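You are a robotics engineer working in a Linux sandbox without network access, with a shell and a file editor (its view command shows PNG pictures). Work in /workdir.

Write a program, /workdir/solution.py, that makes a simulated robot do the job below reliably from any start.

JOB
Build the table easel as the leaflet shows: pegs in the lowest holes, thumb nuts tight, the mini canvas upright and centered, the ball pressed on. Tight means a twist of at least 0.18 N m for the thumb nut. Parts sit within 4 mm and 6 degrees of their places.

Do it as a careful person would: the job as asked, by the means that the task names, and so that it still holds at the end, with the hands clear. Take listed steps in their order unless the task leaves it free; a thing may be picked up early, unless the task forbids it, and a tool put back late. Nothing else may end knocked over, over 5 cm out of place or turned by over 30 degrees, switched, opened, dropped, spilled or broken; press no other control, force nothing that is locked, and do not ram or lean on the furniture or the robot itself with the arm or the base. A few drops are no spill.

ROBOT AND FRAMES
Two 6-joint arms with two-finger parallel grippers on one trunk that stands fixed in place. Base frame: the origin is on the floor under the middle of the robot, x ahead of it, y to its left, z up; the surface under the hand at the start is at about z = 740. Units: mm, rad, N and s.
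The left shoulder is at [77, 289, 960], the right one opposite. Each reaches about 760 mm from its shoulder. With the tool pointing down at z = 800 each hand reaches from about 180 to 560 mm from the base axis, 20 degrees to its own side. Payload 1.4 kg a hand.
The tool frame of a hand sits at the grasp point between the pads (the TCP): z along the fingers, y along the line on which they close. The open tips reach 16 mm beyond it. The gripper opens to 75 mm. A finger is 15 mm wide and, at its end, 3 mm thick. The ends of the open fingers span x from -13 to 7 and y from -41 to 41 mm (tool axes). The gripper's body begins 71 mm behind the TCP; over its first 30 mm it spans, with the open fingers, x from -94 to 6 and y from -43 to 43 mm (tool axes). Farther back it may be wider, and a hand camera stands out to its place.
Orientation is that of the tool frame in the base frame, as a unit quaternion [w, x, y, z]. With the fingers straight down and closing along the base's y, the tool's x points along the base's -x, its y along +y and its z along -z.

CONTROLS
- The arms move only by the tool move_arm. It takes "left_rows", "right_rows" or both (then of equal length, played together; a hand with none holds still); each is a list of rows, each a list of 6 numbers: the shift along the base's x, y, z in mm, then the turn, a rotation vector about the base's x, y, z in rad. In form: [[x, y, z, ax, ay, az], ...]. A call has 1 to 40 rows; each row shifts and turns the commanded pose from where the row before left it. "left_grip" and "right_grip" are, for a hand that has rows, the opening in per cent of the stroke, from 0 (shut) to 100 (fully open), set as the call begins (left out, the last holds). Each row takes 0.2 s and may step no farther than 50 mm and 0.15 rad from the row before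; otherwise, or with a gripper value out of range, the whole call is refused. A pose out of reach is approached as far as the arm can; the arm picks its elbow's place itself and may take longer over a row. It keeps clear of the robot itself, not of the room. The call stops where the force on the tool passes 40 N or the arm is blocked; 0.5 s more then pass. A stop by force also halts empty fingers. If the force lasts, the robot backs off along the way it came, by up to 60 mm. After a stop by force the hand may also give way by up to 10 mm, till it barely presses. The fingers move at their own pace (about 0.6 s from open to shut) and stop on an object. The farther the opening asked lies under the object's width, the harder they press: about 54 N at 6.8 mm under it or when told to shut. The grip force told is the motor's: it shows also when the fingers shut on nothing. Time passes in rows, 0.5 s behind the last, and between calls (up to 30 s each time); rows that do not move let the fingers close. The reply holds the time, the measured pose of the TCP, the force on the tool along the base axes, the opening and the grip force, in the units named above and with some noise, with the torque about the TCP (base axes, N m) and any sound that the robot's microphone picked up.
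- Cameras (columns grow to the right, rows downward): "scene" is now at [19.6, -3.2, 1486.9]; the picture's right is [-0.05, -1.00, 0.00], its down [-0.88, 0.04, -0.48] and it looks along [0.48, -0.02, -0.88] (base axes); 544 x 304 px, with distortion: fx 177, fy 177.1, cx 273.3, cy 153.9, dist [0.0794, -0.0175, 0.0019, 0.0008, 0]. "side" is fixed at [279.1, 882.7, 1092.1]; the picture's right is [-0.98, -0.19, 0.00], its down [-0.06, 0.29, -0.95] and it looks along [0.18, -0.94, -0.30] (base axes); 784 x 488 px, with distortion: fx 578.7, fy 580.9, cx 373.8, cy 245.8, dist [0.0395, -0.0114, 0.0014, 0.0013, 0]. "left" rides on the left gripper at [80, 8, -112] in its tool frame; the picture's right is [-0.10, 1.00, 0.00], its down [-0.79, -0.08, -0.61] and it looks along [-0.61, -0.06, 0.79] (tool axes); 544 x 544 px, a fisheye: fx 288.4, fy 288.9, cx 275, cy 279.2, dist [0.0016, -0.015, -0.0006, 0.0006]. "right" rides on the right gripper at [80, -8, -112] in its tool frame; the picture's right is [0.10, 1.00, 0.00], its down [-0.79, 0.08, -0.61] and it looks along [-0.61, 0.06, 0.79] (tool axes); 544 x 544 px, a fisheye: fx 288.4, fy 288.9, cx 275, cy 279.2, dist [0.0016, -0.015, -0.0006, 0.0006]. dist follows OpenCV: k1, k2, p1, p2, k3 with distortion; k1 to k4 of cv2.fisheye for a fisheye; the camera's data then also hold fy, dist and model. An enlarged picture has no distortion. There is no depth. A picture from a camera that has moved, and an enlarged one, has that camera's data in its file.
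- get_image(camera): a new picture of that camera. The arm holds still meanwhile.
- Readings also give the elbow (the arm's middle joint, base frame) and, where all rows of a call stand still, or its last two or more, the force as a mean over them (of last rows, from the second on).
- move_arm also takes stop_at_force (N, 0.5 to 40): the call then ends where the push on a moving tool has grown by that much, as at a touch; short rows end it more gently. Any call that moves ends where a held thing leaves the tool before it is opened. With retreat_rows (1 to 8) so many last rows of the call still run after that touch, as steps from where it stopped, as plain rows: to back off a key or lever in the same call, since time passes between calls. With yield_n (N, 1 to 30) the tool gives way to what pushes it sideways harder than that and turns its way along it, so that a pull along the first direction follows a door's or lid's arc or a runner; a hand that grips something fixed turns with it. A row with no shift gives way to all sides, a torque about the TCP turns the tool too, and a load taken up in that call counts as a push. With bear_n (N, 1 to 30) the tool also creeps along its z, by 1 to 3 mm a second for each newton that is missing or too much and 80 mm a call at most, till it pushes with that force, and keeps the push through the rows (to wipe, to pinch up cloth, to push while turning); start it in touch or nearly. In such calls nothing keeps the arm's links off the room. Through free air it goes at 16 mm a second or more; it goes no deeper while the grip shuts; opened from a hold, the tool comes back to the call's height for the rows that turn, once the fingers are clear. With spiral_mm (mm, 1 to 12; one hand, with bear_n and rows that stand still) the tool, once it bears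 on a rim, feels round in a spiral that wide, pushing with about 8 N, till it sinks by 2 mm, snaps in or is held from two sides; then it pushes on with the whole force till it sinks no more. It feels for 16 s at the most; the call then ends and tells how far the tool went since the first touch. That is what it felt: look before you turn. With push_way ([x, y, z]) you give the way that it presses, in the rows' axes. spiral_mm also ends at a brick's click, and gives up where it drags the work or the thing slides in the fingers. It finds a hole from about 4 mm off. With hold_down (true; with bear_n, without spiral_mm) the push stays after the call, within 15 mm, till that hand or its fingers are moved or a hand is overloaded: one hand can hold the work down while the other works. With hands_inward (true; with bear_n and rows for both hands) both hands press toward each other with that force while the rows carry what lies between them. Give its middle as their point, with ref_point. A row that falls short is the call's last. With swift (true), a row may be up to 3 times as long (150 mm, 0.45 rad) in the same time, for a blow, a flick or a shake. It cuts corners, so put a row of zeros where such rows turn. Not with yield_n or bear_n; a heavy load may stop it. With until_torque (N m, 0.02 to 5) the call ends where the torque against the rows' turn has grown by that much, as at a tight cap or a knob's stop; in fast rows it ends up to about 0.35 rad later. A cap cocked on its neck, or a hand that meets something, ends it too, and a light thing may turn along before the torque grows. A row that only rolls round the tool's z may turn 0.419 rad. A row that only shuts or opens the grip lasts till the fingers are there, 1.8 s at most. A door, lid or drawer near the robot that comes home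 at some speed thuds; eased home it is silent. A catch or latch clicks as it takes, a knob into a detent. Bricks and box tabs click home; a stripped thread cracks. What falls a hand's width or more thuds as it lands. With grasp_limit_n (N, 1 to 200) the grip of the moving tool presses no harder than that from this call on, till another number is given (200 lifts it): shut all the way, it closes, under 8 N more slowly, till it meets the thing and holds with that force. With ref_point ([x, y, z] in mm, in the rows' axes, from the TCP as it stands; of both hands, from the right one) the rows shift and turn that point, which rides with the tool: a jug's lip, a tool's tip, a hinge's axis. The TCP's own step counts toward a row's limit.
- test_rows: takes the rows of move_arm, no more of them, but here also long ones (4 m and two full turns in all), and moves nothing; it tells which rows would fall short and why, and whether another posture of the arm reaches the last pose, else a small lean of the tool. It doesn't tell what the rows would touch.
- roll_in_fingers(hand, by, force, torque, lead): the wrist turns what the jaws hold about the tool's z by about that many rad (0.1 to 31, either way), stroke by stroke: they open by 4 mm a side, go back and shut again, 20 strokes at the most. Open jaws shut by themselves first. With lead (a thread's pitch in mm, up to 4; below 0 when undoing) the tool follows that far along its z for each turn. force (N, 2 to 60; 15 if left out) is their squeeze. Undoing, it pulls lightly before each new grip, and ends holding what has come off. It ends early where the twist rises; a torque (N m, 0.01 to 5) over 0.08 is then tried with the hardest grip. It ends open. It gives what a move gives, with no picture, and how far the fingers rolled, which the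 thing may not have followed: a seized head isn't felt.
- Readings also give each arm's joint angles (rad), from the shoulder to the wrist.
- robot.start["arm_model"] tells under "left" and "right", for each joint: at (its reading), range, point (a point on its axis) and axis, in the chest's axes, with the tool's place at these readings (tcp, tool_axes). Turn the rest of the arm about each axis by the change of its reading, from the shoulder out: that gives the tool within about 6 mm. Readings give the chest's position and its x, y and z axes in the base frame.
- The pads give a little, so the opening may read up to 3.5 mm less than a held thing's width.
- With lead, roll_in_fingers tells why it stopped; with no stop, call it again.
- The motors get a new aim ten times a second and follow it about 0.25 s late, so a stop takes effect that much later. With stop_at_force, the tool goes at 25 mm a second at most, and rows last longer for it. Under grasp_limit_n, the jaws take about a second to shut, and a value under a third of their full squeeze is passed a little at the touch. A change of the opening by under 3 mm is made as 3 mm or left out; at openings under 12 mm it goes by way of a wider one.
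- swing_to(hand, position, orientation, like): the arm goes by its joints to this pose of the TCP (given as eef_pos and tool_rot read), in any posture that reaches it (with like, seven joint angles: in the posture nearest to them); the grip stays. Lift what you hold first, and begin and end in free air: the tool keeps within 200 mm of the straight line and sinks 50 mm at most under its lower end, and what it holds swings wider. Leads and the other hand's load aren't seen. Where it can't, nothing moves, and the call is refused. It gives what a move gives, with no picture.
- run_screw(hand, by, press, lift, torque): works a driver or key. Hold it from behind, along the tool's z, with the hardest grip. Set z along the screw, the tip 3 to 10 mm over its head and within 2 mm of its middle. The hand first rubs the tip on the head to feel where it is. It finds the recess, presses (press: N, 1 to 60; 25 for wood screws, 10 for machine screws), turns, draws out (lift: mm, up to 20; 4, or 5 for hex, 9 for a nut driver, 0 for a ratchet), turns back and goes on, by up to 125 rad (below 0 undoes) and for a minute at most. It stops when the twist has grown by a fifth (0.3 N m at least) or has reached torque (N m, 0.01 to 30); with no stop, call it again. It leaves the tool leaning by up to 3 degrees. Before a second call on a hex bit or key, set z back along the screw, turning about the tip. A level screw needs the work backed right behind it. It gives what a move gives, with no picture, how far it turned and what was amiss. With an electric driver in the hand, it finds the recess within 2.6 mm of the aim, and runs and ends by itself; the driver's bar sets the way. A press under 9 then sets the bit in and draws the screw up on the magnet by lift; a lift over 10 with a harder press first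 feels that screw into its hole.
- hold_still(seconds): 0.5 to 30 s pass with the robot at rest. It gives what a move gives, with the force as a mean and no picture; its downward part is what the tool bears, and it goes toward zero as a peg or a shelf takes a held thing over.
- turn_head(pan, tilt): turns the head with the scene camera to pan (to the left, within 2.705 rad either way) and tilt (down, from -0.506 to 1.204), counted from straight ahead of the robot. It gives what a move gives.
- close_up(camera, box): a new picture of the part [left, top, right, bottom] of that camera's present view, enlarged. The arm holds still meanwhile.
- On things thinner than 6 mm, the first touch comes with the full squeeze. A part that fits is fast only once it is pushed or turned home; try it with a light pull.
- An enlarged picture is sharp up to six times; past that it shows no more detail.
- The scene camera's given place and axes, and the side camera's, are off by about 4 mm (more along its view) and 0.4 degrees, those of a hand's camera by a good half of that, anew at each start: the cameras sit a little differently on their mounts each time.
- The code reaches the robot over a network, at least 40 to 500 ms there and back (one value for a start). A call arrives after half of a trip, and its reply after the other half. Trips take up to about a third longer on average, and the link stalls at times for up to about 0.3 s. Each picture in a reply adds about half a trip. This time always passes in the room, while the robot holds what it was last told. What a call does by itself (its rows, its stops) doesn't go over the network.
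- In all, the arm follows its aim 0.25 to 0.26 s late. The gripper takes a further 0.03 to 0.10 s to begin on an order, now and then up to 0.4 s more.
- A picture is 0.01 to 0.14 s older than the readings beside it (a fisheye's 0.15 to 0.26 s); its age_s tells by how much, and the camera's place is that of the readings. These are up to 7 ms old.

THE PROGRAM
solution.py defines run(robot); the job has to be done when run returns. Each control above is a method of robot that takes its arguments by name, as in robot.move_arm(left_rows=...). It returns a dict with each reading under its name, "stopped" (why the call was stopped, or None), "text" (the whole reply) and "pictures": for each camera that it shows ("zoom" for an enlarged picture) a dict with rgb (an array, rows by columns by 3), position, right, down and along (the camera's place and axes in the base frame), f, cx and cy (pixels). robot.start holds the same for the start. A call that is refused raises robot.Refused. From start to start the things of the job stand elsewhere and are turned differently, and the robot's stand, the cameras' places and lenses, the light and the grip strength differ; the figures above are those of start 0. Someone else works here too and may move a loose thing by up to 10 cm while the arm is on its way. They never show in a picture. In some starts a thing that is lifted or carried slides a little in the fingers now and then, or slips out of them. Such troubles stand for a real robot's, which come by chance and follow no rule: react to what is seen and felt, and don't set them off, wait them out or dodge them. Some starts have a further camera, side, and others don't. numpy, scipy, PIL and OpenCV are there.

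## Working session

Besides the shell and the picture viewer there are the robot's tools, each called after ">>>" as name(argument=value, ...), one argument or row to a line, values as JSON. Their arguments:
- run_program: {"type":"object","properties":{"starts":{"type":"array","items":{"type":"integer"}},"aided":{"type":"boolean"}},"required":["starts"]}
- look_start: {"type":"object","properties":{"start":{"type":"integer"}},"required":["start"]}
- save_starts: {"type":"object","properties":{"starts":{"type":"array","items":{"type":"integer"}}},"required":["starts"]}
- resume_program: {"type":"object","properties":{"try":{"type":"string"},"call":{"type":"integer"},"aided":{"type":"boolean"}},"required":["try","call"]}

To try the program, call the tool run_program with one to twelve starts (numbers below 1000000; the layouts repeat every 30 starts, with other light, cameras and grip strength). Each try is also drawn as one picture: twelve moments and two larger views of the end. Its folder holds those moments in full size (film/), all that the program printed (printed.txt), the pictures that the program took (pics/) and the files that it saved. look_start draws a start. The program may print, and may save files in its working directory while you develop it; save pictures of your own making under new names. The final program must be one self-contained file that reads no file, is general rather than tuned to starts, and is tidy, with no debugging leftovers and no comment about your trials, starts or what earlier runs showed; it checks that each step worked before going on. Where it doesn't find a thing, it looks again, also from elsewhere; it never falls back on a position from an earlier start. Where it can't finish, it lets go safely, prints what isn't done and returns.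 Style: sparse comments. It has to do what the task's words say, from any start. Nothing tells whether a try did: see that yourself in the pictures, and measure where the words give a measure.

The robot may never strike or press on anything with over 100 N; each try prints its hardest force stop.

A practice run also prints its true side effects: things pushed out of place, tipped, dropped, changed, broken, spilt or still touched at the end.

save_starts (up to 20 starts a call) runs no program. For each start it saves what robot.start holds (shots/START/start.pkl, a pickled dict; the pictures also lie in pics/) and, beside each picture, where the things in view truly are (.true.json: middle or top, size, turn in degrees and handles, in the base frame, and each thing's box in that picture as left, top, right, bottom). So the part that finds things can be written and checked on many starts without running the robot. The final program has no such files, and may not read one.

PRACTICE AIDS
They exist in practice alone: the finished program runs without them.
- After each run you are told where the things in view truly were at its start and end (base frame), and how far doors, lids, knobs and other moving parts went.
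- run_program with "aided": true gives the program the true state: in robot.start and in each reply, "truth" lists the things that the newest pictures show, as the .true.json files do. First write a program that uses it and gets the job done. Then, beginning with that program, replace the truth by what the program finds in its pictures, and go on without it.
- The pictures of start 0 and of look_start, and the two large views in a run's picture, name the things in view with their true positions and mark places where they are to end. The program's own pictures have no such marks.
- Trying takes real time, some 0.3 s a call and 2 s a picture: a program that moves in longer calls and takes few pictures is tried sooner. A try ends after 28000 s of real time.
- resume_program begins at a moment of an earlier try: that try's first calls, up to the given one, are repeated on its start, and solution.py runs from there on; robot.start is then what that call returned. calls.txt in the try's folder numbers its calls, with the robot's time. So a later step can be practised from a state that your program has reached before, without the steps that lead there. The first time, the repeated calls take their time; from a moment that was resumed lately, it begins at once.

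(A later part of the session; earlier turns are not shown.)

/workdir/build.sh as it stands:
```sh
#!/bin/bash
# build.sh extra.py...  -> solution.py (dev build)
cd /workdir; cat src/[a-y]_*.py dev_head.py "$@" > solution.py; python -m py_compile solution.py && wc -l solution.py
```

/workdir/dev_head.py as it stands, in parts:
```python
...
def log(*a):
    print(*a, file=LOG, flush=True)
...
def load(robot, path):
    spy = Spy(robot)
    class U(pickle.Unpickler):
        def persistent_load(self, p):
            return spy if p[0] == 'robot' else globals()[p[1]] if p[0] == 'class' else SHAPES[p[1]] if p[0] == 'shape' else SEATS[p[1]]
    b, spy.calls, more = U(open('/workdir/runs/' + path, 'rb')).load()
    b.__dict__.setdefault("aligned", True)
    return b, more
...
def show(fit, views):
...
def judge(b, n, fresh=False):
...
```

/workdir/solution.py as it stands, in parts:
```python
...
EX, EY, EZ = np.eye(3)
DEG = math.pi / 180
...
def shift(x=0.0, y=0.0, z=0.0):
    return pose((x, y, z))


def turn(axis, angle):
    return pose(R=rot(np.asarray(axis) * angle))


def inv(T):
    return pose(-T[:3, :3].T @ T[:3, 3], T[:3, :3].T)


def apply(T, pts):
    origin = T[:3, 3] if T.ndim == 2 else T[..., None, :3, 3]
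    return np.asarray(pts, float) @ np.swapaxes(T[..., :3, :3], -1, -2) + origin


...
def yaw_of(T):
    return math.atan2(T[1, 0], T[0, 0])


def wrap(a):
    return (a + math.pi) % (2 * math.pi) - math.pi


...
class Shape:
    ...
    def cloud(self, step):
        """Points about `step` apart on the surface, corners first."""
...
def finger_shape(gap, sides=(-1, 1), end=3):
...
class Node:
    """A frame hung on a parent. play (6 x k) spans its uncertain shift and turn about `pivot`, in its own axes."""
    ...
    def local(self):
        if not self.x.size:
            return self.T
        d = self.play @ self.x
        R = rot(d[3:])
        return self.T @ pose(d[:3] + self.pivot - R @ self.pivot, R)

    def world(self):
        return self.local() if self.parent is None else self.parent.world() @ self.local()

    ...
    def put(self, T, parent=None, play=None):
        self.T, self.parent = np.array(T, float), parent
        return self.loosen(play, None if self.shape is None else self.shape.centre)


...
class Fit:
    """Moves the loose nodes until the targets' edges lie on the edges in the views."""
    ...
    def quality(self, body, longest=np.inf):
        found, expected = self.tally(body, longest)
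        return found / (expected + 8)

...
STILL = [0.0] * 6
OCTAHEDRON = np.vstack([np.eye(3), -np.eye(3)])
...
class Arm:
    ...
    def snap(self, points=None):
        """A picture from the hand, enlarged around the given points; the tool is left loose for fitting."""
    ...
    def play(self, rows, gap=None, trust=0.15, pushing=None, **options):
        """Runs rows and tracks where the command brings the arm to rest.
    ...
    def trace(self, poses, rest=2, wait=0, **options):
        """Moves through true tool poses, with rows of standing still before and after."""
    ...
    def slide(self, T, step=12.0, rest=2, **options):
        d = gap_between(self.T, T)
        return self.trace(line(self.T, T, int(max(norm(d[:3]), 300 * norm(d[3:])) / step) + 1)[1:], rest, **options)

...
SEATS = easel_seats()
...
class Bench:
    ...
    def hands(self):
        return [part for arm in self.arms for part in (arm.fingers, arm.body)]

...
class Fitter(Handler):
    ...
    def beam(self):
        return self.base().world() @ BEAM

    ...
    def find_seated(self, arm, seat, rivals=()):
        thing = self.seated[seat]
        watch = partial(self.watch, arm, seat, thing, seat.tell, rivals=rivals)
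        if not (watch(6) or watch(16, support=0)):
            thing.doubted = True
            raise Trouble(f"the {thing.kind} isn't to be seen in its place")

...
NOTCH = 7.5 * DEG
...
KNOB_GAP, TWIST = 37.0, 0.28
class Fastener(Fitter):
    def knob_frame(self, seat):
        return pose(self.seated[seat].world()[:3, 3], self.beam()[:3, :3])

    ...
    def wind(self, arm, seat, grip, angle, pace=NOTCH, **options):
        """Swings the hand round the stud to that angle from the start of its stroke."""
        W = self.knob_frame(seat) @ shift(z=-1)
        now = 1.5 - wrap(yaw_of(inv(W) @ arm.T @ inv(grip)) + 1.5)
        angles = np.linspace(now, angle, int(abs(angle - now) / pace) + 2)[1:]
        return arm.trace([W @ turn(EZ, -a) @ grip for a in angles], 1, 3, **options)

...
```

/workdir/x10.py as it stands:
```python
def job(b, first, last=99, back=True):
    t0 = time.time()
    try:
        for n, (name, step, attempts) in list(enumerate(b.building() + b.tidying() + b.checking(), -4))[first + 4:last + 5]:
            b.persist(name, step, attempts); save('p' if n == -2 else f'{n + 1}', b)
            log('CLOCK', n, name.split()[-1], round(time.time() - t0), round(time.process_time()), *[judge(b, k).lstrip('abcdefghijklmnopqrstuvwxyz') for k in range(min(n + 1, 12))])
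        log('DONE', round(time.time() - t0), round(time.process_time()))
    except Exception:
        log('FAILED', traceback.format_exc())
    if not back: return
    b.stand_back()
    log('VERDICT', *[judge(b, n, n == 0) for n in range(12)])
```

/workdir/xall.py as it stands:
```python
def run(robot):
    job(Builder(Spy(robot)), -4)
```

```bash
cd /workdir && cat t_frame.py; grep -n "def grips_for" -B2 -A32 src/i_grips.py; grep -n "def opening" -A12 src/i_grips.py; grep -n "def pick_costs" -A24 src/k_handle.py; grep -n "def room_cost" -A22 src/k_handle.py; grep -n "def transfer_plan" -A36 src/k_handle.py; cat runs/092_start3015/printed.txt
```

```text
exec(open('/workdir/off.py').read())
rng = np.random.default_rng(1)
for path, kind in (('088_start345/state_11.pkl', 'ball'), ('088_start336/state_11.pkl', 'ball'), ('088_start345/state_7.pkl', 'nut'), ('088_start345/state_3.pkl', 'peg')):
    b = load(path); th = b.loose(kind)[0]; B = b.base().world(); t = time.time()
    print(path, kind)
    for y in (44, 36, 20, 0):
        row = []
        for x in (-69, -58, -30, 0, 30, 58, 69):
            rests = resting(kind); R = rests[rng.integers(len(rests))] if kind != 'ball' else on_table('ball', turn(EX, rng.uniform(1, 3)))
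            R = turn(EZ, rng.uniform(0, 6.3)) @ R
            p = apply(B, (x, y, 0)); c = apply(R, th.shape.centre)
            th.put(moved(R, (p[0] - c[0], p[1] - c[1], 0)))
            row.append('   ##' if part_gaps(kind, th.world()[None], [b.base()], False)[0] < -0.5 else f'{min(99, b.taking_cost(th)):5.0f}')
        print(y, *row)
    print('time', round(time.time() - t))
32-
33-
34:def grips_for(thing, rough):
35-    """Tool poses in the part's axes as the fingers come in and once they are shut, with widths and dislikes."""
36-    T = thing.world()
37-    down, found = -T[2, :3], []
38-    skews, pitches = [(0, 0)], np.arange(-8, 9) * 7.5
39-    grips = BAR_GRIPS if thing.kind == "canvas" and down[1] < -0.7 else GRIPS[thing.kind]
40-    if rough and grips is not BAR_GRIPS:
41-        pitches = np.r_[pitches, np.outer((-1, 1), (41, 47.5, 50, 52, 55)).ravel()]
42-        skews += [(k * a, 0) for k in (-1, 1) for a in (12, 24, 32, 40, 47)[:5 if thing.kind == "canvas" else 2]]
43-        skews += [(0, k * 22) for k in (-1, 1) if thing.kind != "canvas"]
44-    steepest = np.clip(min(abs(down @ y) for _, y, _, _ in grips) + 0.05, 0.3, 0.76)
45-    for point, y, width, dislike in grips:
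46-        if abs(down @ y) > steepest:
47-            continue
48-        z = unit(down - (down @ y) * np.asarray(y))
49-        for pitch in pitches * DEG:
50-            for k in (-1, 1):
51-                shut = frame(point, rot(np.asarray(y) * pitch) @ z, k * np.asarray(y))
52-                for lean, twist in skews:
53-                    if thing.kind == "peg" and (twist if width == 14 else lean):
54-                        continue
55-                    skew = pose(R=rot(np.cross(y, z) * lean * DEG) @ rot(z * twist * DEG))
56-                    coming = shift(*point) @ skew @ inv(shift(*point)) @ shut
57-                    found.append((coming, shut, width, dislike + abs(pitch) + (abs(lean) + abs(twist)) / 5))
58-    if not found:
59-        raise Trouble(f"the {thing.kind} lies so that it can't be taken")
60-    coming, shut, width, dislike = (np.array(v) for v in zip(*found))
61-    tips = [(x, y, PAD) for x in (-6, 6) for y in (-1, 1)] * np.c_[np.ones(len(width)), width / 2 + 6,
62-                                                                   np.ones(len(width))][:, None]
63-    lowest = apply(T @ coming, tips)[..., 2].min(1) - TABLE
64-    back = np.maximum(0, 2 - lowest) / np.maximum(-(T @ coming)[:, 2, 2], 0.1)
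65-    for G in (coming, shut):
66-        G[:, :3, 3] -= G[:, :3, 2] * (PAD + back[:, None])
57:    def pick_costs(self, arm, thing, coming, gaps, cost, bodies=None):
58-        """What grips cost for taking a part; those that can't beat the best found count as impossible."""
59-        T, found = thing.world(), np.full(len(cost), NEVER)
60-        runs = self.approach(T @ coming)
61-        cost = cost + self.reach_cost(arm, runs)
62-        for failed in self.failed_grips:
63-            d = gap_between(failed, runs[:, 0])
64-            cost += 5 * ((norm(d[:, :3], axis=1) < 25) & (norm(d[:, 3:], axis=1) < 0.4))
65-        bodies = [t for t in bodies or self.things if t is not thing] + self.fixtures
66-        itself = Node(T, shape=SHAPES["stretcher" if thing.kind == "canvas" else thing.kind])
67-        order = np.argsort(cost)[:(cost < NEVER).sum()]
68-        for k in np.split(order, range(120, len(order), 120)):
69-            if not k.size or found.min() < cost[k[0]] + 1:
70-                break
71-            found[k] = cost[k] + self.room_cost(arm, runs[k], gaps[k], bodies)
72-            wide = gaps[k].min() if thing.kind == "base" else 75
73-            found[k] += strain(hand_gaps(runs[k, 0], wide, [itself], NEVER), 4, 0)
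74-            for step, beyond in ((1, 20), (2, HOVER)):
75-                sight_line = np.linspace(arm.lens.T[:3, 3], beyond * EZ, 16)
76-                found[k] += 7 * (cloud_gaps(sight_line, np.zeros(16), runs[k, step], bodies + [PLATFORM]) < 2)
77-        return found
78-
79-    def taking_cost(self, thing, bodies=None):
80-        coming, shut, width, dislike = grips_for(thing, True)
81-        return min(self.pick_costs(arm, thing, coming, opening(coming, shut, width), dislike, bodies).min()
40:    def room_cost(self, arm, T, gaps, bodies, least=1):
41-        """The cost of runs of tool poses for what they pass close to; less than 1 mm of room is a last resort."""
42-        cost = np.zeros(len(T))
43-        for gap in np.unique(gaps):
44-            runs = T[gaps == gap]
45-            flat = runs.reshape(-1, 4, 4)
46-            clear = np.minimum(hand_gaps(flat, gap, bodies + [PLATFORM], 5),
47-                               Space(arm, None, bodies, gap).limbs(arm.joints(flat)[0]) + 4)
48-            clear = clear.reshape(len(runs), -1).min(1)
49-            cost[gaps == gap] = np.minimum(strain(clear, 7, 1), 6 + strain(clear, 7, least))
50-        return cost
51-
52-    def approach(self, T, heights=(0, 20, HOVER)):
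53-        """Tool poses on the way down to grips T."""
54-        away = -0.6 * T[..., :3, 2] + 0.4 * EZ
55-        return np.stack([moved(T, away * s) for s in heights], -3)
56-
57-    def pick_costs(self, arm, thing, coming, gaps, cost, bodies=None):
58-        """What grips cost for taking a part; those that can't beat the best found count as impossible."""
59-        T, found = thing.world(), np.full(len(cost), NEVER)
60-        runs = self.approach(T @ coming)
61-        cost = cost + self.reach_cost(arm, runs)
62-        for failed in self.failed_grips:
366:    def transfer_plan(self, thing, spots, spot_costs):
367-        """The best grip that takes a part from where it lies to one of the spots."""
368-        grips = grips_for(thing, True)
369-        usable = clears_table(spots[0] @ grips[1]) & (np.abs((spots[0] @ grips[1])[:, 2, 1]) < 0.31)
370-        if not usable.any():
371-            return None
372-        coming, shut, width, dislike = (values[usable] for values in grips)
373-        bodies, plans = [t for t in self.things if t is not thing] + self.fixtures, []
374-        for arm in self.arms:
375-            runs = self.approach(spots[:, None] @ shut)
376-            there = self.reach_cost(arm, runs) + spot_costs[:, None]
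377-            at_best = self.pick_costs(arm, thing, coming, opening(coming, shut, width), dislike + there.min(0))
378-            total = at_best - there.min(0) + there
379-            s, g = np.unravel_index(np.argsort(total, axis=None)[:150], total.shape)
380-            s, g = s[total[s, g] < NEVER / 2], g[total[s, g] < NEVER / 2]
381-            cost = total[s, g] + self.room_cost(arm, runs[s, g], np.minimum(75, width[g] + 13), bodies)
382-            plans += [Plan(c, arm, coming[j], shut[j], width[j], spots[i]) for c, i, j in zip(cost, s, g) if c < NEVER]
383-        return min(plans, key=lambda p: p.cost, default=None)
384-
385-    def seat_costs(self, arm, seat, thing, shut, width, beam, least=-1.5):
386-        """For each grip, the cost of the best of the seat's poses, and that pose."""
387-        runs, grip, which = seat.runs(shut, width)
388-        cost = self.reach_cost(arm, beam @ runs)
389-        k = cost < NEVER
390-        bodies = [t for t in self.things if t is not thing] + self.fixtures
391-        cost[k] += self.room_cost(arm, beam @ runs[k], np.minimum(75, width[grip[k]] + 10), bodies, least)
392-        return cost[which].min(1), seat.poses[cost[which].argmin(1)]
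While taking bearings: the right hand's camera doesn't find the parts where the head saw them. Trying again.
While fitting the ball: the right arm was stopped: stopped in row 22 (right hand): the held thing left the tool; the commanded pose is now the measured one. Trying again.
While fitting the ball: the ball can't be moved. Trying again.
While fitting the ball: the ball can't be moved. Trying again.
While fitting the ball: the ball can't be moved. Trying again.
While fitting the ball: the ball can't be moved. Trying again.
While fitting the ball: the ball can't be moved. Trying again.
While fitting the ball: the ball can't be moved. Trying again.
While fitting the ball: the ball can't be moved. Trying again.
While fitting the ball: the ball can't be moved. Trying again.
While fitting the ball: the ball can't be moved. Trying again.
While fitting the ball: the ball can't be moved. Trying again.
Stopped while fitting the ball: the ball can't be moved.
Not done: fitting the ball.
```

View /workdir/runs/092_start3010/film.png

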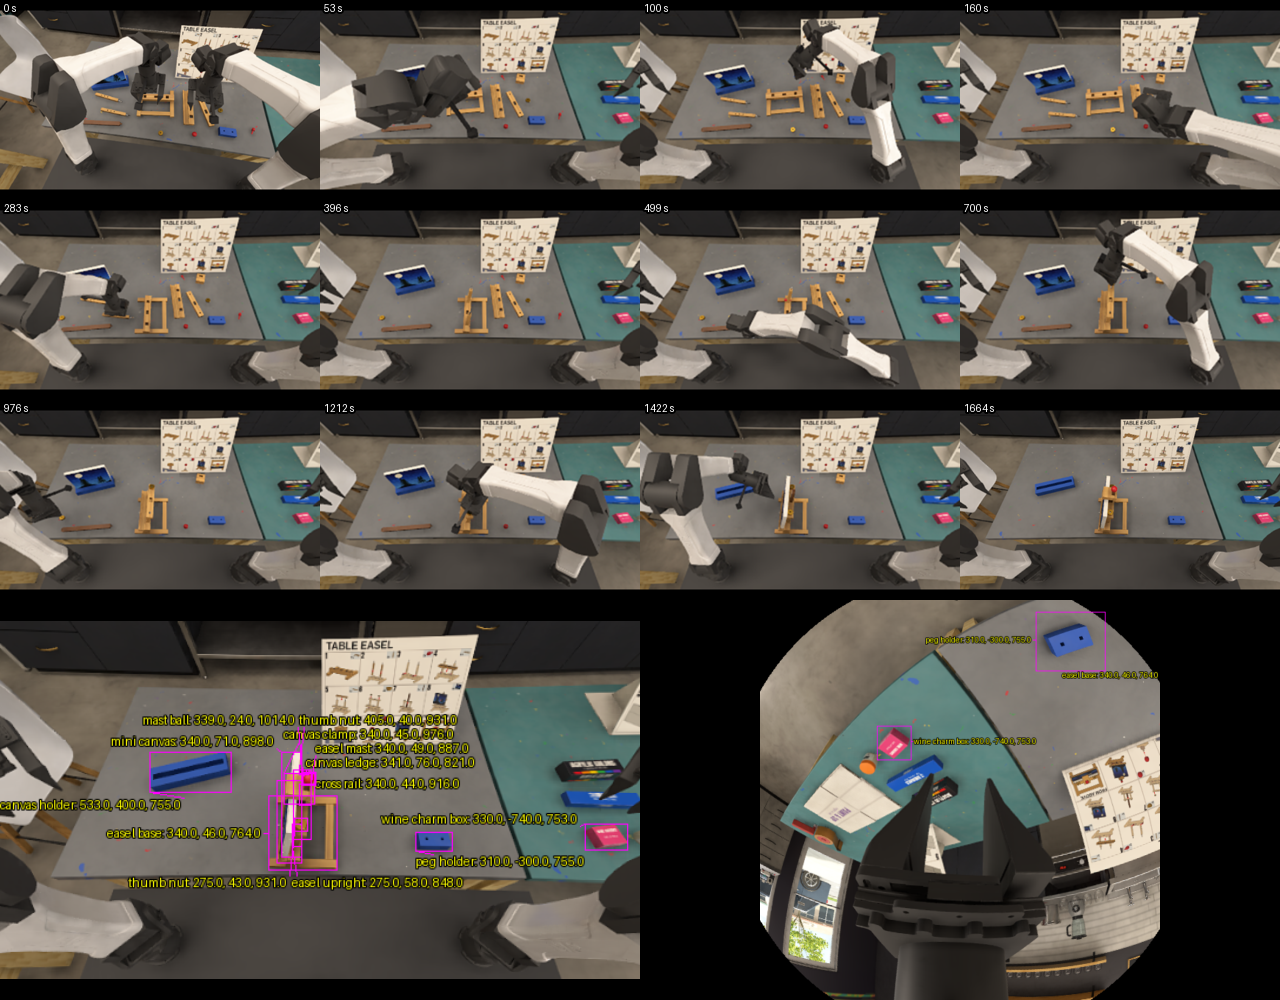

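```bash
cd /workdir; grep -h "stroke\|NUDGE" runs/088_start34[0-3]/log.txt | cut -c1-110 | grep -B3 -A3 NUDGE | head -80; sed -n 1,33p src/i_grips.py; sed -n 66,90p src/i_grips.py; grep -rn "def opening" -A10 src/; grep -n "class Plan" -A16 src/k_handle.py; grep -n "def fetch" -A45 src/*.py
```

```text
  stroke False False 0.02 24.8 [-2.  -3.5  0. ]
  stroke False False 0.05 24.8 [-1.8 -3.1 -0.1]
  stroke False True -0.08 24.8 [-0.6  0.   0.8]
  NUDGE 119.99999999999999 44.000000000000014 7.800000000000011
  stroke False True -0.07 24.4 [-2.8 -1.6  0. ]
  stroke True True 0.1 24.1 [ 1.1 -0.8  0.9]
  stroke False False 0.08 24.8 [-1.2 -3.3  3.4]
--
  stroke False False 0.02 24.1 [2.2 1.7 5.3]
  stroke False False 0.01 24.4 [-0.2 -2.6  0.2]
  stroke False True -0.1 24.8 [1.8 2.6 4. ]
  NUDGE 112.49999999999999 44.000000000000014 7.800000000000004
  stroke False True -0.04 24.8 [-0.9 -3.  -0.8]
  stroke True True -0.03 24.3 [-0.2  0.2  1. ]
  stroke False False 0.05 24.5 [-0.6 -1.   3.6]
--
  stroke False False 0.03 24.7 [-1.2 -1.6  0.6]
  stroke False False 0.06 24.5 [4.6 3.3 4. ]
  stroke False True -0.07 24.2 [4.  3.2 3.7]
  NUDGE 119.99999999999999 44.000000000000014 7.800000000000004
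  stroke False True -0.03 24.2 [-2.1 -2.5 -0.2]
  stroke True True 0.12 24.7 [0.5 0.6 1.2]
  stroke False False 0.09 24.0 [-2.7 -2.7  3. ]
--
  stroke False False 0.02 24.2 [-1.4 -2.3  0.3]
  stroke False False 0.04 24.5 [-0.7 -3.6  2.8]
  stroke False True -0.06 24.7 [1.3 1.5 0.8]
  NUDGE 135.0 44.00000000000001 7.800000000000004
  stroke False True -0.06 24.0 [ 0.3  0.4 -0.2]
  stroke True True -0.04 24.7 [-0.1 -0.5 -0.8]
  stroke False False 0.05 24.4 [-1.9 -1.9  1. ]
--
  stroke False False 0.03 24.4 [-1.9 -1.9 -0.5]
  stroke False False 0.05 24.4 [-2.9 -2.7 -0.3]
  stroke False True -0.04 24.8 [2.2 2.7 1.3]
  NUDGE 112.49999999999999 44.000000000000014 7.800000000000004
  stroke False True -0.01 24.4 [-1.7 -2.  -0.5]
  stroke True True 0.02 24.1 [-3.2 -1.6  0.2]
  stroke False False 0.04 24.4 [-0.4 -1.6 -0.5]
--
  stroke False False 0.04 24.8 [-0.6 -1.7  0. ]
  stroke False False 0.04 24.4 [-0.2 -2.2 -0.4]
  stroke False True -0.1 24.1 [2.8 2.9 1.6]
  NUDGE 135.0 44.00000000000001 7.800000000000004
  stroke False True -0.11 24.1 [-0.4 -1.4  0.9]
  stroke True True -0.02 24.8 [ 0.1 -0.5  0.6]
  stroke False False 0.03 24.4 [-2.7 -3.1 -0.3]
--
  stroke False False 0.03 24.8 [-2.5 -2.2 -0.3]
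  stroke False False 0.04 24.4 [-3.  -2.2 -0.3]
  stroke False True -0.05 24.1 [3.2 1.1 2.5]
  NUDGE 112.49999999999999 44.000000000000014 7.800000000000004
  stroke False True -0.02 24.4 [-2.2 -0.1  0. ]
  stroke True True 0.04 24.8 [-4.  -1.9  0.3]
  stroke False False 0.03 24.4 [-1.6 -2.4  0.6]
--
  stroke False False 0.05 24.1 [ 0.  -0.4  0.6]
  stroke False False 0.04 24.4 [2.7 1.8 4.9]
  stroke False True -0.07 24.8 [ 0.6 -1.3  0.1]
  NUDGE 127.49999999999999 44.000000000000014 7.800000000000004
  stroke False True -0.06 24.8 [-0.4 -1.1 -0.9]
  stroke True True 0.03 24.1 [ 0.  -0.2  0.6]


# ---------------------------------------------------------------- where parts are held and where they go

PAD = 8.0
ALL_ROUND = [rot(EZ * a) @ EY for a in np.arange(12) * math.pi / 12]

# Pad point, closing direction, width and dislike, all in the part's own axes.
GRIPS = {
    "base": [(apply(BEAM, (x, 0, -9)), BEAM[:3, 1], 34, abs(x) / 30) for x in (-35, 0, 35)]
    + [((k * 94, 15, 13), EX, 22, 4) for k in (-1, 1)] + [((0, 68.5, 12), EY, 22, 4)],
    "upright": [((0, 0, z), y, 16, (z - 72) / 60) for z in (72, 95, 125) for y in (EX, EY)],
    "peg": [((0, 0, z), y, w, dislike) for z, w, dislike in ((3, 14, 0), (6.5, 14, 0), (24, 5.5, 3.5))
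            for y in ALL_ROUND[::2]] + [((0, 0, 19), EZ, 38, 3)],
    "ledge": [((k * x, 0, 12), EY, 56, (x / 36) ** 2) for x in (3, 7, 22, 34, 44, 90) for k in (-1, 1)]
    + [((x, 15, 10), EZ, 20, 2) for x in (-40, 0, 40)],
    "rail": [((x, 0, 8), y, w, abs(x) / 30) for x in (-55, -25, 0, 25, 55) for y, w in ((EY, 29), (EZ, 16))],
    "nut": [((0, 0, z), y, 26, (11 - z) / 2) for z in (7, 11) for y in ALL_ROUND] + [((0, 0, 7), EZ, 14, 2)],
    "mast": [((0, 0, z), y, w, abs(z - 128) / 60) for z in (128, 185, 210) for y, w in ((EX, 22), (EY, 12))],
    "canvas": [((x, 0, 133), EY, 18, abs(x) / 35) for x in (-80, -55, -33, 0, 33, 55, 80)],
    "clamp": [((0, y, 19), EX, 50, (y / 24) ** 2) for y in (-23, -12, 0, 12, 23)]
    + [((x, 0, 19), EY, 58, 1 + abs(x) / 18) for x in (-18, 0, 18)] + [((0, -12, 17), EZ, 20, 2)],
    "ball": [((0, 0, 11), y, 26, 0) for y in ALL_ROUND],
}
# A canvas that lies on its face is taken by a bar of its frame.
BAR_GRIPS = [(np.array((0, 7, 75)) + k * out * y, y, 33, 0) for y, out in ((EX, 83.5), (EZ, 58.5)) for k in (-1, 1)]


def clears_table(T):
    behind_tips = HAND_POINTS[:, 2] < -12
    return table_gaps(HAND_POINTS[behind_tips], HAND_RADII[behind_tips], T) > 3


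        G[:, :3, 3] -= G[:, :3, 2] * (PAD + back[:, None])
    ok = (back < 9) & clears_table(T @ coming)
    return coming[ok], shut[ok], width[ok], (dislike + back / 4)[ok]


# How far beside its mouth a part still goes in, and how far it may stand out once it is home.
CAPTURE = dict(upright=1.7, peg=1.3, ledge=2, rail=1.1, nut=1, mast=2.5, canvas=1.6, clamp=2, ball=1.2)
HIGHEST = dict(upright=1.6, peg=1.9, ledge=2, rail=1.6, nut=2.5, mast=2, canvas=2.2, clamp=2.5, ball=2.5)


class Seat:
    """A part's place on the easel: its equivalent poses in the beam's axes, and the straight way in.

    mouths are the distances from the seat at which its leading point (beam axes, when seated) enters something;
    play is how loosely it sits, about that point; tell is how far from there a camera best sees whether it is home.
    """

    def __init__(self, kind, T, turns, lead, mouths, play, travel=None, out=EZ, side=0):
        self.kind, self.lead, self.mouths, self.play = kind, np.array(lead, float), mouths, play
        self.travel, self.out, self.side, self.capture = travel or mouths[0], out, side, CAPTURE[kind]
        self.span, self.tell = 110 if kind in ("ledge", "rail", "canvas") else 0, 230 if kind == "mast" else 10
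        self.details = (-SOCKET_X, SOCKET_X) if kind == "rail" else ()
        self.poses = np.array([T @ turn(EZ, 2 * math.pi * i / turns) for i in range(turns)])
        stops = np.linspace(0, self.travel + 8, max(4, int(self.travel / 22) + 1))
        self.ways = np.stack([moved(self.poses, out * s) for s in stops], 1)
src/k_handle.py:19:def opening(coming, shut, width):
src/k_handle.py-20-    return np.minimum(75.0, width + 15 + 8 * np.round(5 * skew_of(coming, shut)))
src/k_handle.py-21-
src/k_handle.py-22-
src/k_handle.py-23-def holds(arm):
src/k_handle.py-24-    return abs(arm.gap + 1 - arm.held.width) < 3.5
src/k_handle.py-25-
src/k_handle.py-26-
src/k_handle.py-27-class Plan:
src/k_handle.py-28-    def __init__(self, cost, arm, coming, shut, width, goal):
src/k_handle.py-29-        self.cost, self.arm, self.coming, self.shut, self.width, self.goal = cost, arm, coming, shut, width, goal
27:class Plan:
28-    def __init__(self, cost, arm, coming, shut, width, goal):
29-        self.cost, self.arm, self.coming, self.shut, self.width, self.goal = cost, arm, coming, shut, width, goal
30-        self.gap = float(opening(coming, shut, width))
31-
32-
33-class Handler(Surveyor):
34-    def reach_cost(self, arm, T):
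35-        """The cost of runs of tool poses (last axis but two) for the arm's joints."""
36-        q, room = arm.joints(T)
37-        jump = np.abs(np.diff(q, axis=-2)).max((-1, -2)) > 0.9
38-        return strain(room.min(-1), 0.25, 0.03) + NEVER * jump
39-
40-    def room_cost(self, arm, T, gaps, bodies, least=1):
41-        """The cost of runs of tool poses for what they pass close to; less than 1 mm of room is a last resort."""
42-        cost = np.zeros(len(T))
43-        for gap in np.unique(gaps):
src/l_mate.py:338:    def fetch(self, seat):
src/l_mate.py-339-        """Takes a part for the seat in a grip that can seat it, laying it elsewhere first if need be."""
src/l_mate.py-340-        for thing in self.movables():
src/l_mate.py-341-            if thing.kind != seat.kind and unevenness(thing.kind, thing.world()) > 4:
src/l_mate.py-342-                self.clear_away(thing)
src/l_mate.py-343-        for moves in range(4):
src/l_mate.py-344-            loose = self.loose(seat.kind)
src/l_mate.py-345-            if not loose:
src/l_mate.py-346-                raise Trouble(f"the {seat.kind} can't be found")
src/l_mate.py-347-            for thing in loose:
src/l_mate.py-348-                if thing.fallen and thing.kind in SMALL:
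src/l_mate.py-349-                    self.examine(thing)
src/l_mate.py-350-            plan, thing = min(((self.direct_plan(seat, t), t) for t in loose), key=lambda p: p[0].cost)
src/l_mate.py-351-            log("DIRECT", seat.kind, plan.arm.hand, round(plan.cost, 2), plan.shut[:3].round(2).tolist())
src/l_mate.py-352-            if plan.cost > 4 + 3 * moves and not self.racked(thing):
src/l_mate.py-353-                rest = resting("canvas")[0] if seat.kind == "canvas" else None
src/l_mate.py-354-                staged = [(p, t) for t in loose for p in [self.staged_plan(seat, t, rest)] if p]
src/l_mate.py-355-                tumbling = not staged and plan.cost >= NEVER and seat.kind in SMALL
src/l_mate.py-356-                if tumbling:
src/l_mate.py-357-                    staged = [(p, t) for t in loose if upset(t) for p in self.tumble_plans(seat, t) if p]
src/l_mate.py-358-                first, part = min(staged, key=lambda p: p[0].cost, default=(None, None))
src/l_mate.py-359-                log("STAGED", tumbling, first and (first.arm.hand, round(first.cost, 2), first.goal[:3, 3]))
src/l_mate.py-360-                if first and first.cost + 2 + 3 * moves < plan.cost:
src/l_mate.py-361-                    self.pick(part, first)
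src/l_mate.py-362-                    self.put_down(first.arm, first.goal)
src/l_mate.py-363-                    if tumbling:
src/l_mate.py-364-                        self.mistrust(part)
src/l_mate.py-365-                    continue
src/l_mate.py-366-            if plan.cost < NEVER:
src/l_mate.py-367-                self.pick(thing, plan)
src/l_mate.py-368-                return plan.arm
src/l_mate.py-369-            if self.racked(thing):
src/l_mate.py-370-                break
src/l_mate.py-371-            if not self.bring_near():
src/l_mate.py-372-                self.clear_away(thing)
src/l_mate.py-373-        raise Trouble(f"no grip gets the {seat.kind} to its place")
src/l_mate.py-374-
src/l_mate.py-375-
src/l_mate.py-376-def upset(thing):
src/l_mate.py-377-    return abs(thing.world()[2, 2] - resting(thing.kind)[0][2, 2]) > 0.2
src/l_mate.py-378-
src/l_mate.py-379-
src/l_mate.py-380-def seen_share(C, points, bodies, limbs):
src/l_mate.py-381-    """The share of the points that a camera at C has in plain view."""
src/l_mate.py-382-    own = apply(inv(C), points)
src/l_mate.py-383-    depth = norm(own, axis=1)
```

```bash
cd /workdir; sed -n 1,70p dev_head.py; grep -n "def find_seated" -A22 src/l_mate.py; grep -n "^SEATS" -A22 src/i_grips.py; grep -n -i "nut" -A3 src/e_parts.py | head -30; grep -n '"rail"\|rail=' -A4 src/e_parts.py | head -20; ls runs/080_start334/*.pkl runs/088_start336/*.pkl runs/088_start340/*.pkl; head -3 runs/087_start334/calls.txt; grep -h "SAVE\|saved" runs/080_start334/log.txt runs/088_start336/log.txt | grep -v "[ht][0-9][0-9]" | head -40
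```

```text
import pickle, time, traceback
LOG = open("log.txt", "w")
np.set_printoptions(precision=2, suppress=True, linewidth=200)
def log(*a):
    print(*a, file=LOG, flush=True)
NAMES={'easel base':'base','easel upright':'upright','ledge peg':'peg','canvas ledge':'ledge','cross rail':'rail','thumb nut':'nut','easel mast':'mast','mini canvas':'canvas','canvas clamp':'clamp','mast ball':'ball','canvas holder':'holder','peg holder':'block'}
def truth_pose(t):
    T=pose(t['centre'],rot(EZ*t['yaw']*DEG)@rot(EX*t['tilt']*DEG))
    if t['name']=='mini canvas': return T@turn(EX,-math.pi/2)@shift(0,0,-75)
    if t['name']=='ledge peg': T=T@turn(EX,math.pi)
    return T@shift(0,0,-t['size'][2]/2)
def aided(robot, cls=None):
    b = (cls or Planner)(Spy(robot))
    b.things = [new_thing(NAMES[t['name']], truth_pose(t), 1, 1) for t in robot.start['truth'] if t['name'] in NAMES]
    b.of_kind('base')[0].loosen()
    x = b.of_kind('block')[0].T[0, 3] + 340
    b.edge = x - 340 - 95
    b.fixtures = [Node(np.eye(4), shape=Shape(WHITE).solid([(x + a, y, z) for y in (-400, 300) for a, z in ((0, 740), (150, 1010), (250, 740))]).done())]
    for a in b.arms: b.aim_camera(a)
    for a in b.arms: a.follow([PARKED])
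    return b

class Spy:
    def __init__(self, robot, calls=0):
        self.__dict__.update(r=robot, calls=calls, start=robot.start, Refused=robot.Refused, last=None, known={})
    def __getattr__(self, name):
        f = getattr(self.r, name)
        def call(**kw):
            self.calls += 1
            r = f(**kw); self.last = r
            if name in ('get_image', 'close_up'):
                for k in {t['name'] for t in r.get('truth', [])}: self.known[k] = [t for t in r['truth'] if t['name'] == k]
            extra = [l for l in r['text'].split('\n') if not l.startswith(('time', 'left_', 'right_', 'chest', 'head', 'left j', 'right j', 'picture', 'truth', 'stops so far')) and l.strip()]
            if extra and name not in ('get_image', 'close_up'): log('   #', self.calls, name, *extra)
            return r
        return call
class _P(pickle.Pickler):
    def persistent_id(self, o):
        if isinstance(o, Spy): return ('robot',)
        if isinstance(o, type) and globals().get(o.__name__) is o and o.__module__ == __name__: return ('class', o.__name__)
        if isinstance(o, Shape):
            for k, s in SHAPES.items():
                if s is o: return ('shape', k)
        if isinstance(o, Seat): return ('seat', SEATS.index(o))
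def save(tag, b, **more):
    with open(f'state_{tag}.pkl', 'wb') as f: _P(f).dump((b, b.robot.calls, more))
    log('SAVED', tag, 'call', b.robot.calls)
def load(robot, path):
    spy = Spy(robot)
    class U(pickle.Unpickler):
        def persistent_load(self, p):
            return spy if p[0] == 'robot' else globals()[p[1]] if p[0] == 'class' else SHAPES[p[1]] if p[0] == 'shape' else SEATS[p[1]]
    b, spy.calls, more = U(open('/workdir/runs/' + path, 'rb')).load()
    b.__dict__.setdefault("aligned", True)
    return b, more
def truth(b, *kinds):
    return [(NAMES[t['name']], t['centre'], t['yaw'], t['tilt']) for t in b.robot.get_image(camera='scene')['truth'] if NAMES.get(t['name']) in kinds]
SHOWN = [0]
def show(fit, views):
    ims = []
    for view in views:
        im = view.rgb.copy()
        for t in fit.traces:
            if t.view is not view: continue
            for p, h in zip(t.uv + t.offsets()[:, None] * t.across, t.hit):
                cv2.circle(im, tuple(int(round(c * 16)) for c in p), 12, (0, 255, 0) if h > .3 else (255, 0, 255), -1, cv2.LINE_AA, 4)
        ims.append(cv2.resize(im, (544, 544)) if im.shape[:2] != (544, 544) else im)
    SHOWN[0] += 1
    cv2.imwrite(f'w{SHOWN[0]:03d}.jpg', np.hstack(ims)[..., ::-1]); log('     shown', SHOWN[0])
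266:    def find_seated(self, arm, seat, rivals=()):
267-        thing = self.seated[seat]
268-        watch = partial(self.watch, arm, seat, thing, seat.tell, rivals=rivals)
269-        if not (watch(6) or watch(16, support=0)):
270-            thing.doubted = True
271-            raise Trouble(f"the {thing.kind} isn't to be seen in its place")
272-        log(" seated", self.offset(thing, seat, seat.poses[0]) / MM_DEG)
273-
274-    def inspect(self, seat):
275-        """Looks at a seated part from aside, with whichever hand gets a good view."""
276-        thing, spot = self.seated[seat], apply(self.guide(seat), seat.lead + seat.tell * seat.out)
277-        groups = [[(thing.kind, thing.world())], [(t.kind, t.world()) for t in self.easel() if t is not thing]]
278-        measure = self.beam()[:3, 0] if seat.kind == "canvas" else self.way_out(seat)
279-        for arm in sorted(self.arms, key=lambda a: norm(a.T[:3, 3] - spot)):
280-            self.park(self.other(arm))
281-            if self.find_vantage(arm, self.space(arm), spot, measure, groups, self.things, np.zeros((0, 3)), seat.span):
282-                watch = partial(self.watch, arm, seat, thing, seat.tell, rivals=RIVALS)
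283-                if max(watch(12) or seat.kind == "canvas" and watch(36), watch(5)) > 0.6:
284-                    log(" inspected", seat.kind, self.offset(thing, seat, seat.poses[0]) / MM_DEG)
285-                    return True
286-        return False
287-
288-    def release(self, arm, seat, P):
121:SEATS = easel_seats()
40:    nut = Shape(BRASS).lathe([(12.7, 4.2), (12.7, 13.3), (12, 14)], n=24, smooth=0.8)
41:    nut.lathe([(7.7, 0), (7.7, 4.2)]).bore(3.2, shift(0, 0, 14))
42-    ball = Shape(RED).lathe([(13 * math.cos(a), 10 + 13 * math.sin(a)) for a in np.radians(BALL_RINGS)], n=24)
43-    ball.bore(4, turn(EX, math.pi))
44-    canvas = Shape(WHITE).box((-100, 100), (-8.9, 8.9), (0, 150)).box((-68.5, 68.5), (9, 9.05), (31.5, 118.5))
--
55:    shapes = dict(base=base, upright=upright, peg=peg, ledge=ledge, rail=rail, nut=nut, mast=mast, canvas=canvas,
56-                  clamp=clamp, ball=ball, holder=holder, block=block, stretcher=stretcher)
57-    return {name: s.done() for name, s in shapes.items()}
58-
55:    shapes = dict(base=base, upright=upright, peg=peg, ledge=ledge, rail=rail, nut=nut, mast=mast, canvas=canvas,
56-                  clamp=clamp, ball=ball, holder=holder, block=block, stretcher=stretcher)
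57-    return {name: s.done() for name, s in shapes.items()}
58-
59-
runs/080_start334/state_-2.pkl
runs/080_start334/state_-3.pkl
runs/080_start334/state_0.pkl
runs/080_start334/state_0h119.pkl
runs/080_start334/state_1.pkl
runs/080_start334/state_10.pkl
runs/080_start334/state_10h688.pkl
runs/080_start334/state_11.pkl
runs/080_start334/state_11h728.pkl
runs/080_start334/state_12.pkl
runs/080_start334/state_13.pkl
runs/080_start334/state_14.pkl
runs/080_start334/state_15.pkl
runs/080_start334/state_16.pkl
runs/080_start334/state_1h154.pkl
runs/080_start334/state_2.pkl
runs/080_start334/state_2h189.pkl
runs/080_start334/state_3.pkl
runs/080_start334/state_3h244.pkl
runs/080_start334/state_4.pkl
runs/080_start334/state_4h281.pkl
runs/080_start334/state_5.pkl
runs/080_start334/state_5h322.pkl
runs/080_start334/state_6.pkl
runs/080_start334/state_6h423.pkl
runs/080_start334/state_7.pkl
runs/080_start334/state_7h501.pkl
runs/080_start334/state_8.pkl
runs/080_start334/state_8h575.pkl
runs/080_start334/state_9.pkl
runs/080_start334/state_9h639.pkl
runs/080_start334/state_p.pkl
runs/088_start336/state_-2.pkl
runs/088_start336/state_-3.pkl
runs/088_start336/state_0.pkl
runs/088_start336/state_0h131.pkl
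runs/088_start336/state_1.pkl
runs/088_start336/state_10.pkl
runs/088_start336/state_10h755.pkl
runs/088_start336/state_11.pkl
runs/088_start336/state_11h795.pkl
runs/088_start336/state_12.pkl
runs/088_start336/state_13.pkl
runs/088_start336/state_14.pkl
runs/088_start336/state_15.pkl
runs/088_start336/state_16.pkl
runs/088_start336/state_17.pkl
runs/088_start336/state_1h174.pkl
runs/088_start336/state_2.pkl
runs/088_start336/state_2h222.pkl
runs/088_start336/state_3.pkl
runs/088_start336/state_3h259.pkl
runs/088_start336/state_4.pkl
runs/088_start336/state_4h317.pkl
runs/088_start336/state_5.pkl
runs/088_start336/state_5h362.pkl
runs/088_start336/state_6.pkl
runs/088_start336/state_6h434.pkl
runs/088_start336/state_7.pkl
runs/088_start336/state_7h541.pkl
runs/088_start336/state_8.pkl
runs/088_start336/state_8h635.pkl
runs/088_start336/state_9.pkl
runs/088_start336/state_9h694.pkl
runs/088_start336/state_p.pkl
runs/088_start336/state_t91.pkl
runs/088_start340/state_-2.pkl
runs/088_start340/state_-3.pkl
runs/088_start340/state_0.pkl
runs/088_start340/state_0h103.pkl
runs/088_start340/state_1.pkl
runs/088_start340/state_10.pkl
runs/088_start340/state_10h646.pkl
runs/088_start340/state_11.pkl
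runs/088_start340/state_11h686.pkl
runs/088_start340/state_12.pkl
runs/088_start340/state_13.pkl
runs/088_start340/state_14.pkl
runs/088_start340/state_15.pkl
runs/088_start340/state_16.pkl
runs/088_start340/state_17.pkl
runs/088_start340/state_1h138.pkl
runs/088_start340/state_2.pkl
runs/088_start340/state_2h178.pkl
runs/088_start340/state_3.pkl
runs/088_start340/state_3h223.pkl
runs/088_start340/state_4.pkl
runs/088_start340/state_4h256.pkl
runs/088_start340/state_5.pkl
runs/088_start340/state_5h300.pkl
runs/088_start340/state_6.pkl
runs/088_start340/state_6h369.pkl
runs/088_start340/state_7.pkl
runs/088_start340/state_7h462.pkl
runs/088_start340/state_8.pkl
runs/088_start340/state_8h547.pkl
runs/088_start340/state_9.pkl
runs/088_start340/state_9h603.pkl
runs/088_start340/state_p.pkl
1 4.2 s move_arm
2 6.7 s move_arm
3 8.3 s turn_head
SAVED -3 call 2
SAVED -2 call 48
SAVED p call 52
SAVED 0 call 104
SAVED 1 call 141
SAVED 2 call 175
SAVED 3 call 211
SAVED 4 call 266
SAVED 5 call 304
SAVED 6 call 408
SAVED 7 call 487
SAVED 8 call 560
SAVED 9 call 622
SAVED 10 call 671
SAVED 11 call 714
SAVED 12 call 764
SAVED 13 call 764
SAVED 14 call 770
SAVED 15 call 774
SAVED 16 call 777
SAVED -3 call 2
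SAVED -2 call 50
SAVED p call 54
SAVED 0 call 117
SAVED 1 call 160
SAVED 2 call 206
SAVED 3 call 244
SAVED 4 call 284
SAVED 5 call 343
SAVED 6 call 420
SAVED 7 call 508
SAVED 8 call 620
SAVED 9 call 676
SAVED 10 call 722
SAVED 11 call 781
SAVED 12 call 827
SAVED 13 call 834
SAVED 14 call 840
SAVED 15 call 844
SAVED 16 call 854
```

```bash
cd /workdir && grep -n "class Node" -A62 src/*.py | cut -d- -f3- | cut -c1-140; grep -n "def fit" -A12 src/j_bench.py; grep -n "def snap" -A26 src/g_arm.py; grep -n "class Fit\b\|class Fit:" -A40 src/f_fit.py
```

```text
src/f_fit.py:5:class Node:
    """A frame hung on a parent. play (6 x k) spans its uncertain shift and turn about `pivot`, in its own axes."""

    def __init__(self, T, parent=None, shape=None, play=None, pivot=None):
        self.T, self.parent, self.shape = np.array(T, float), parent, shape
        self.loosen(play, pivot)

    def loosen(self, play=None, pivot=None):
        play = np.zeros(6) if play is None else np.asarray(play, float)
        if play.ndim == 1:
            play = np.diag(play * MM_DEG)[:, play > 0]
        self.play, self.pivot = play, np.zeros(3) if pivot is None else np.asarray(pivot, float)
        self.x = np.zeros(play.shape[1])
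        return self

    def start_at(self, T):
        """Moves the node as near to the local pose T as its play allows."""
        D = inv(self.T) @ T
        d = np.r_[apply(D, self.pivot) - self.pivot, rotvec(D[:3, :3])]
        self.x = np.clip(np.linalg.lstsq(self.play / MM_DEG[:, None], d / MM_DEG, rcond=None)[0], -3, 3)

    def local(self):
        if not self.x.size:
            return self.T
        d = self.play @ self.x
        R = rot(d[3:])
        return self.T @ pose(d[:3] + self.pivot - R @ self.pivot, R)

    def world(self):
        return self.local() if self.parent is None else self.parent.world() @ self.local()

    def ancestry(self):
        return [self] + ([] if self.parent is None else self.parent.ancestry())

    def put(self, T, parent=None, play=None):
        self.T, self.parent = np.array(T, float), parent
        return self.loosen(play, None if self.shape is None else self.shape.centre)


def first_hit(bodies, C, rays):
    """What rays from the camera C meet first: distance, normal (camera axes) and tint."""
    dist, normal, tint = np.full(len(rays), np.inf), np.zeros((len(rays), 3)), np.full(len(rays), GREY)
    for body in bodies:
        M = inv(body.world()) @ C
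        own = rays @ M[:3, :3].T
        to = body.shape.centre - M[:3, 3]
        k = np.flatnonzero(to @ to - np.maximum(own @ to, 0) ** 2 < body.shape.radius ** 2)
        if k.size:
            d, n, t = body.shape.cast(M[:3, 3], own[k])
            closer = d < dist[k]
            k = k[closer]
            dist[k], normal[k], tint[k] = d[closer], n[closer] @ M[:3, :3], t[closer]
    return dist, normal, tint


class Trace:
    """Points on the visible edges of one body in one view, and the picture's edges near each of them."""

    def __init__(self, view, body, bodies, reach, most=420):
        self.view, self.body, self.hung_on = view, body, body.ancestry() + view.node.ancestry()
        shape, C = body.shape, view.node.world()
        M = inv(C) @ body.world()
        a, b = shape.verts[shape.edges[:, 0]], shape.verts[shape.edges[:, 1]]
62:    def fit(self, views, targets, reach, rounds=3):
63-        return Fit(views, targets, self.things + self.hands(), reach, rounds)
64-
65-    def in_sight(self, view, things):
66-        seen = apply(inv(view.node.world()), [middle(t) for t in things])
67-        return [t for t, p in zip(things, seen) if p[2] > 0.62 * norm(p) and norm(p) < 550]
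68-
69-    def aim_camera(self, arm):
70-        """Finds how the camera sits on its mount from where the fingers show."""
71-        view = arm.full_view
72-        for _ in range(3):
73-            fit = Fit([view], [arm.fingers], reach=11, rounds=4)
74-            if fit.quality(arm.fingers) > 0.7:
88:    def snap(self, points=None):
89-        """A picture from the hand, enlarged around the given points; the tool is left loose for fitting."""
90-        box = points is not None and self.full_view.box_around(apply(inv(self.lens.world()), points))
91-        if box:
92-            view = View(self.robot.close_up(camera=self.hand, box=box)["pictures"]["zoom"])
93-        else:
94-            view = View(self.robot.get_image(camera=self.hand)["pictures"][self.hand])
95-        view.node = self.lens
96-        self.loosen()
97-        return view
98-
99-    def loosen(self):
100-        J, own = self.slopes(self._q_taut()), np.kron(np.eye(2), self.T[:3, :3].T)
101-        self.tool.put(self.T, play=own @ np.linalg.cholesky(J @ self.cov @ J.T + 2 * SCATTER))
102-
103-    def _q_taut(self):
104-        return self.q_read + self.slack * np.eye(6)[0]
105-
106-    def learn(self, fit, lasting=True):
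107-        """Takes over the tool pose found by a fit, and refines the error model with it."""
108-        T, tool = self.tool.world(), self.tool
109-        if lasting:
110-            inverse = np.linalg.inv(fit.own_cov(tool))
111-            spread = np.linalg.inv(inverse - 0.98 * np.eye(6))
112-            play = np.kron(np.eye(2), tool.T[:3, :3]) @ tool.play
113-            weight = np.linalg.inv(np.linalg.cholesky(play @ spread @ play.T + SCATTER))
114-            self.sightings.append((self._q_taut(), stepped(tool.T, play @ spread @ inverse @ tool.x), weight))
147:class Fit:
148-    """Moves the loose nodes until the targets' edges lie on the edges in the views."""
149-
150-    def __init__(self, views, targets, others=(), reach=6.0, rounds=3):
151-        bodies = list(targets) + [b for b in others if b not in targets]
152-        chained = [n for b in list(targets) + [v.node for v in views] for n in b.ancestry()]
153-        self.nodes = [n for n in dict.fromkeys(chained) if n.x.size]
154-        self.cuts = np.cumsum([0] + [n.x.size for n in self.nodes])
155-        self.cov = np.eye(self.cuts[-1])
156-        for i in range(rounds):
157-            self.traces = []
158-            for v in views:
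159-                for b in targets:
160-                    far = norm(apply(b.world(), b.shape.centre) - v.node.world()[:3, 3])
161-                    span = float(np.clip(reach * 0.35 ** i * v.f[0] / far, 3, 60))
162-                    t = Trace(v, b, bodies, span)
163-                    t.span = span
164-                    if len(t.P):
165-                        self.traces.append(t)
166-            if self.traces:
167-                self._solve(i == 0)
168-
169-    def _put(self, x):
170-        for n, a, b in zip(self.nodes, self.cuts, self.cuts[1:]):
171-            n.x = x[a:b].copy()
172-
173-    def _solve(self, wide):
174-        def stack(f):
175-            return np.concatenate([f(t) for t in self.traces])
176-
177-        x0 = np.concatenate([np.zeros(0)] + [n.x for n in self.nodes])
178-        at, score, worth = stack(lambda t: t.at), stack(lambda t: t.score), stack(lambda t: t.worth)
179-        span = stack(lambda t: np.full(len(t.P), t.span))
180-        floor = stack(lambda t: np.maximum(0.6, 0.14 * t.scale))
181-        weight = worth * stack(lambda t: np.minimum(1.0, t.pace / t.scale / 3) * 0.5)
182-        J = np.zeros((len(at), len(x0)))
183-        for node, first in zip(self.nodes, self.cuts):
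184-            for i in range(node.x.size):
185-                node.x[i] += 1e-3
186-                J[:, first + i] = stack(lambda t: t.offsets() * 1e3 if node in t.hung_on else np.zeros(len(t.P)))
187-                node.x[i] -= 1e-3
```

```bash
cd /workdir && cat > x31.py <<'EOF'
def hgauge(b, arm, seat, tag):
    nut, rail, up = b.seated[seat], b.seated[SEATS[5]], b.seated[SEATS[seat.side]]
    R = b.beam()[:3, :3]
    view = arm.snap(b.knob_frame(seat)[:3, 3] + 38 * OCTAHEDRON)
    arm.tool.put(arm.T)
    nodes = []
    for t in (nut, rail):
        n = Node(t.world(), shape=t.shape); own = n.T[:3, :3].T @ R
        n.put(n.local(), play=np.c_[np.r_[own * (2, 2.5, 1), np.zeros((3, 3))], np.r_[np.zeros(3), own[:, 2] * 1.0 * DEG]])
        nodes.append(n)
    fit = Fit([view], nodes, b.hands() + [up], 4, 4)
    p = apply(nodes[0].world(), (0, 0, 0))
    own = apply(inv(nodes[1].world()), p)
    h = -own[1] * np.sign(nodes[1].world()[:3, 1] @ R[:, 1])
    log('H', seat.side, tag.ljust(22), f'h {h:5.2f} z {own[2] - 16:5.2f} q', round(fit.quality(nodes[0]), 2), round(fit.quality(nodes[1]), 2), *[judge(b, k).lstrip('abcdefghijklmnopqrstuvwxyz') for k in (0, 1, 5, 6, 7)])
    if tag.startswith('snug'): show(fit, [view])
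def bwind(b, arm, seat, grip, angle, bias, pace=NOTCH, **options):
    W = b.knob_frame(seat) @ shift(*bias, -1)
    now = 1.5 - wrap(yaw_of(inv(W) @ arm.T @ inv(grip)) + 1.5)
    angles = np.linspace(now, angle, int(abs(angle - now) / pace) + 2)[1:]
    return arm.trace([W @ turn(EZ, -a) @ grip for a in angles], 1, 3, **options)
def study(b, arm, seat, grip, span):
    across = max(np.arange(0, span + 0.01, NOTCH), key=lambda a: abs((turn(EZ, -a) @ grip)[1, 1]))
    low = shift(z=-11) @ turn(EZ, -across) @ grip
    gap = 44 + 40 * abs(low[0, 1]); free = np.abs(apply(low, finger_shape(gap, end=1).cloud(3))[:, 1][apply(low, finger_shape(gap, end=1).cloud(3))[:, 2] < 1]).min() - 14.5
    b.wind(arm, seat, grip, across, gap=gap); b.find_seated(arm, seat); hgauge(b, arm, seat, 'snug')
    for i, (bias, gentle) in enumerate((((0, 0), 0), ((2.5, 0), 0), ((-2.5, 0), 0), ((0, 2.5), 0), ((0, -2.5), 0), ((0, 0), 1), ((2.5, 2), 1))):
        b.wind(arm, seat, grip, min(span, 75 * DEG), gap=KNOB_GAP)
        b.wind(arm, seat, grip, 0, gap=0, trust=0)
        b.wind(arm, seat, grip, across, gap=gap, trust=0.3)
        for forward, up in ((0, 0), (free + 6, 0), (0, 0), (0, 10)):
            arm.slide(b.knob_frame(seat) @ shift(0, -forward, up) @ low, 3, trust=0)
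        hgauge(b, arm, seat, '   nudged')
        b.wind(arm, seat, grip, 0, gap=KNOB_GAP)
        if gentle: arm.play([STILL] * 8, 0, grasp_limit_n=6)
        r = bwind(b, arm, seat, grip, span, bias, gap=0, trust=0, until_torque=TWIST / 2, grasp_limit_n=200)
        got = (1.5 - wrap(yaw_of(inv(b.knob_frame(seat)) @ arm.T @ inv(grip)) + 1.5)) / DEG
        b.wind(arm, seat, grip, across, gap=gap, trust=0.5)
        hgauge(b, arm, seat, f'{bias} {gentle} at {got:.0f}')
    b.wind(arm, seat, grip, 0, gap=KNOB_GAP)
def run(robot):
    b, more = load(robot, '080_start334/state_6.pkl')
    globals()['save'] = lambda *a, **k: None
    b.nudge_rail = partial(study, b)
    job(b, 6, 7, back=False)
EOF
./build.sh x31.py xall.py >/dev/null; cat src/[a-y]_*.py dev_head.py xall.py x31.py > solution.py; python -m py_compile solution.py && tail -3 solution.py; grep -n "^def run" solution.py
```

```text
    globals()['save'] = lambda *a, **k: None
    b.nudge_rail = partial(study, b)
    job(b, 6, 7, back=False)
3110:def run(robot):
3196:def run(robot):
3238:def run(robot):
```

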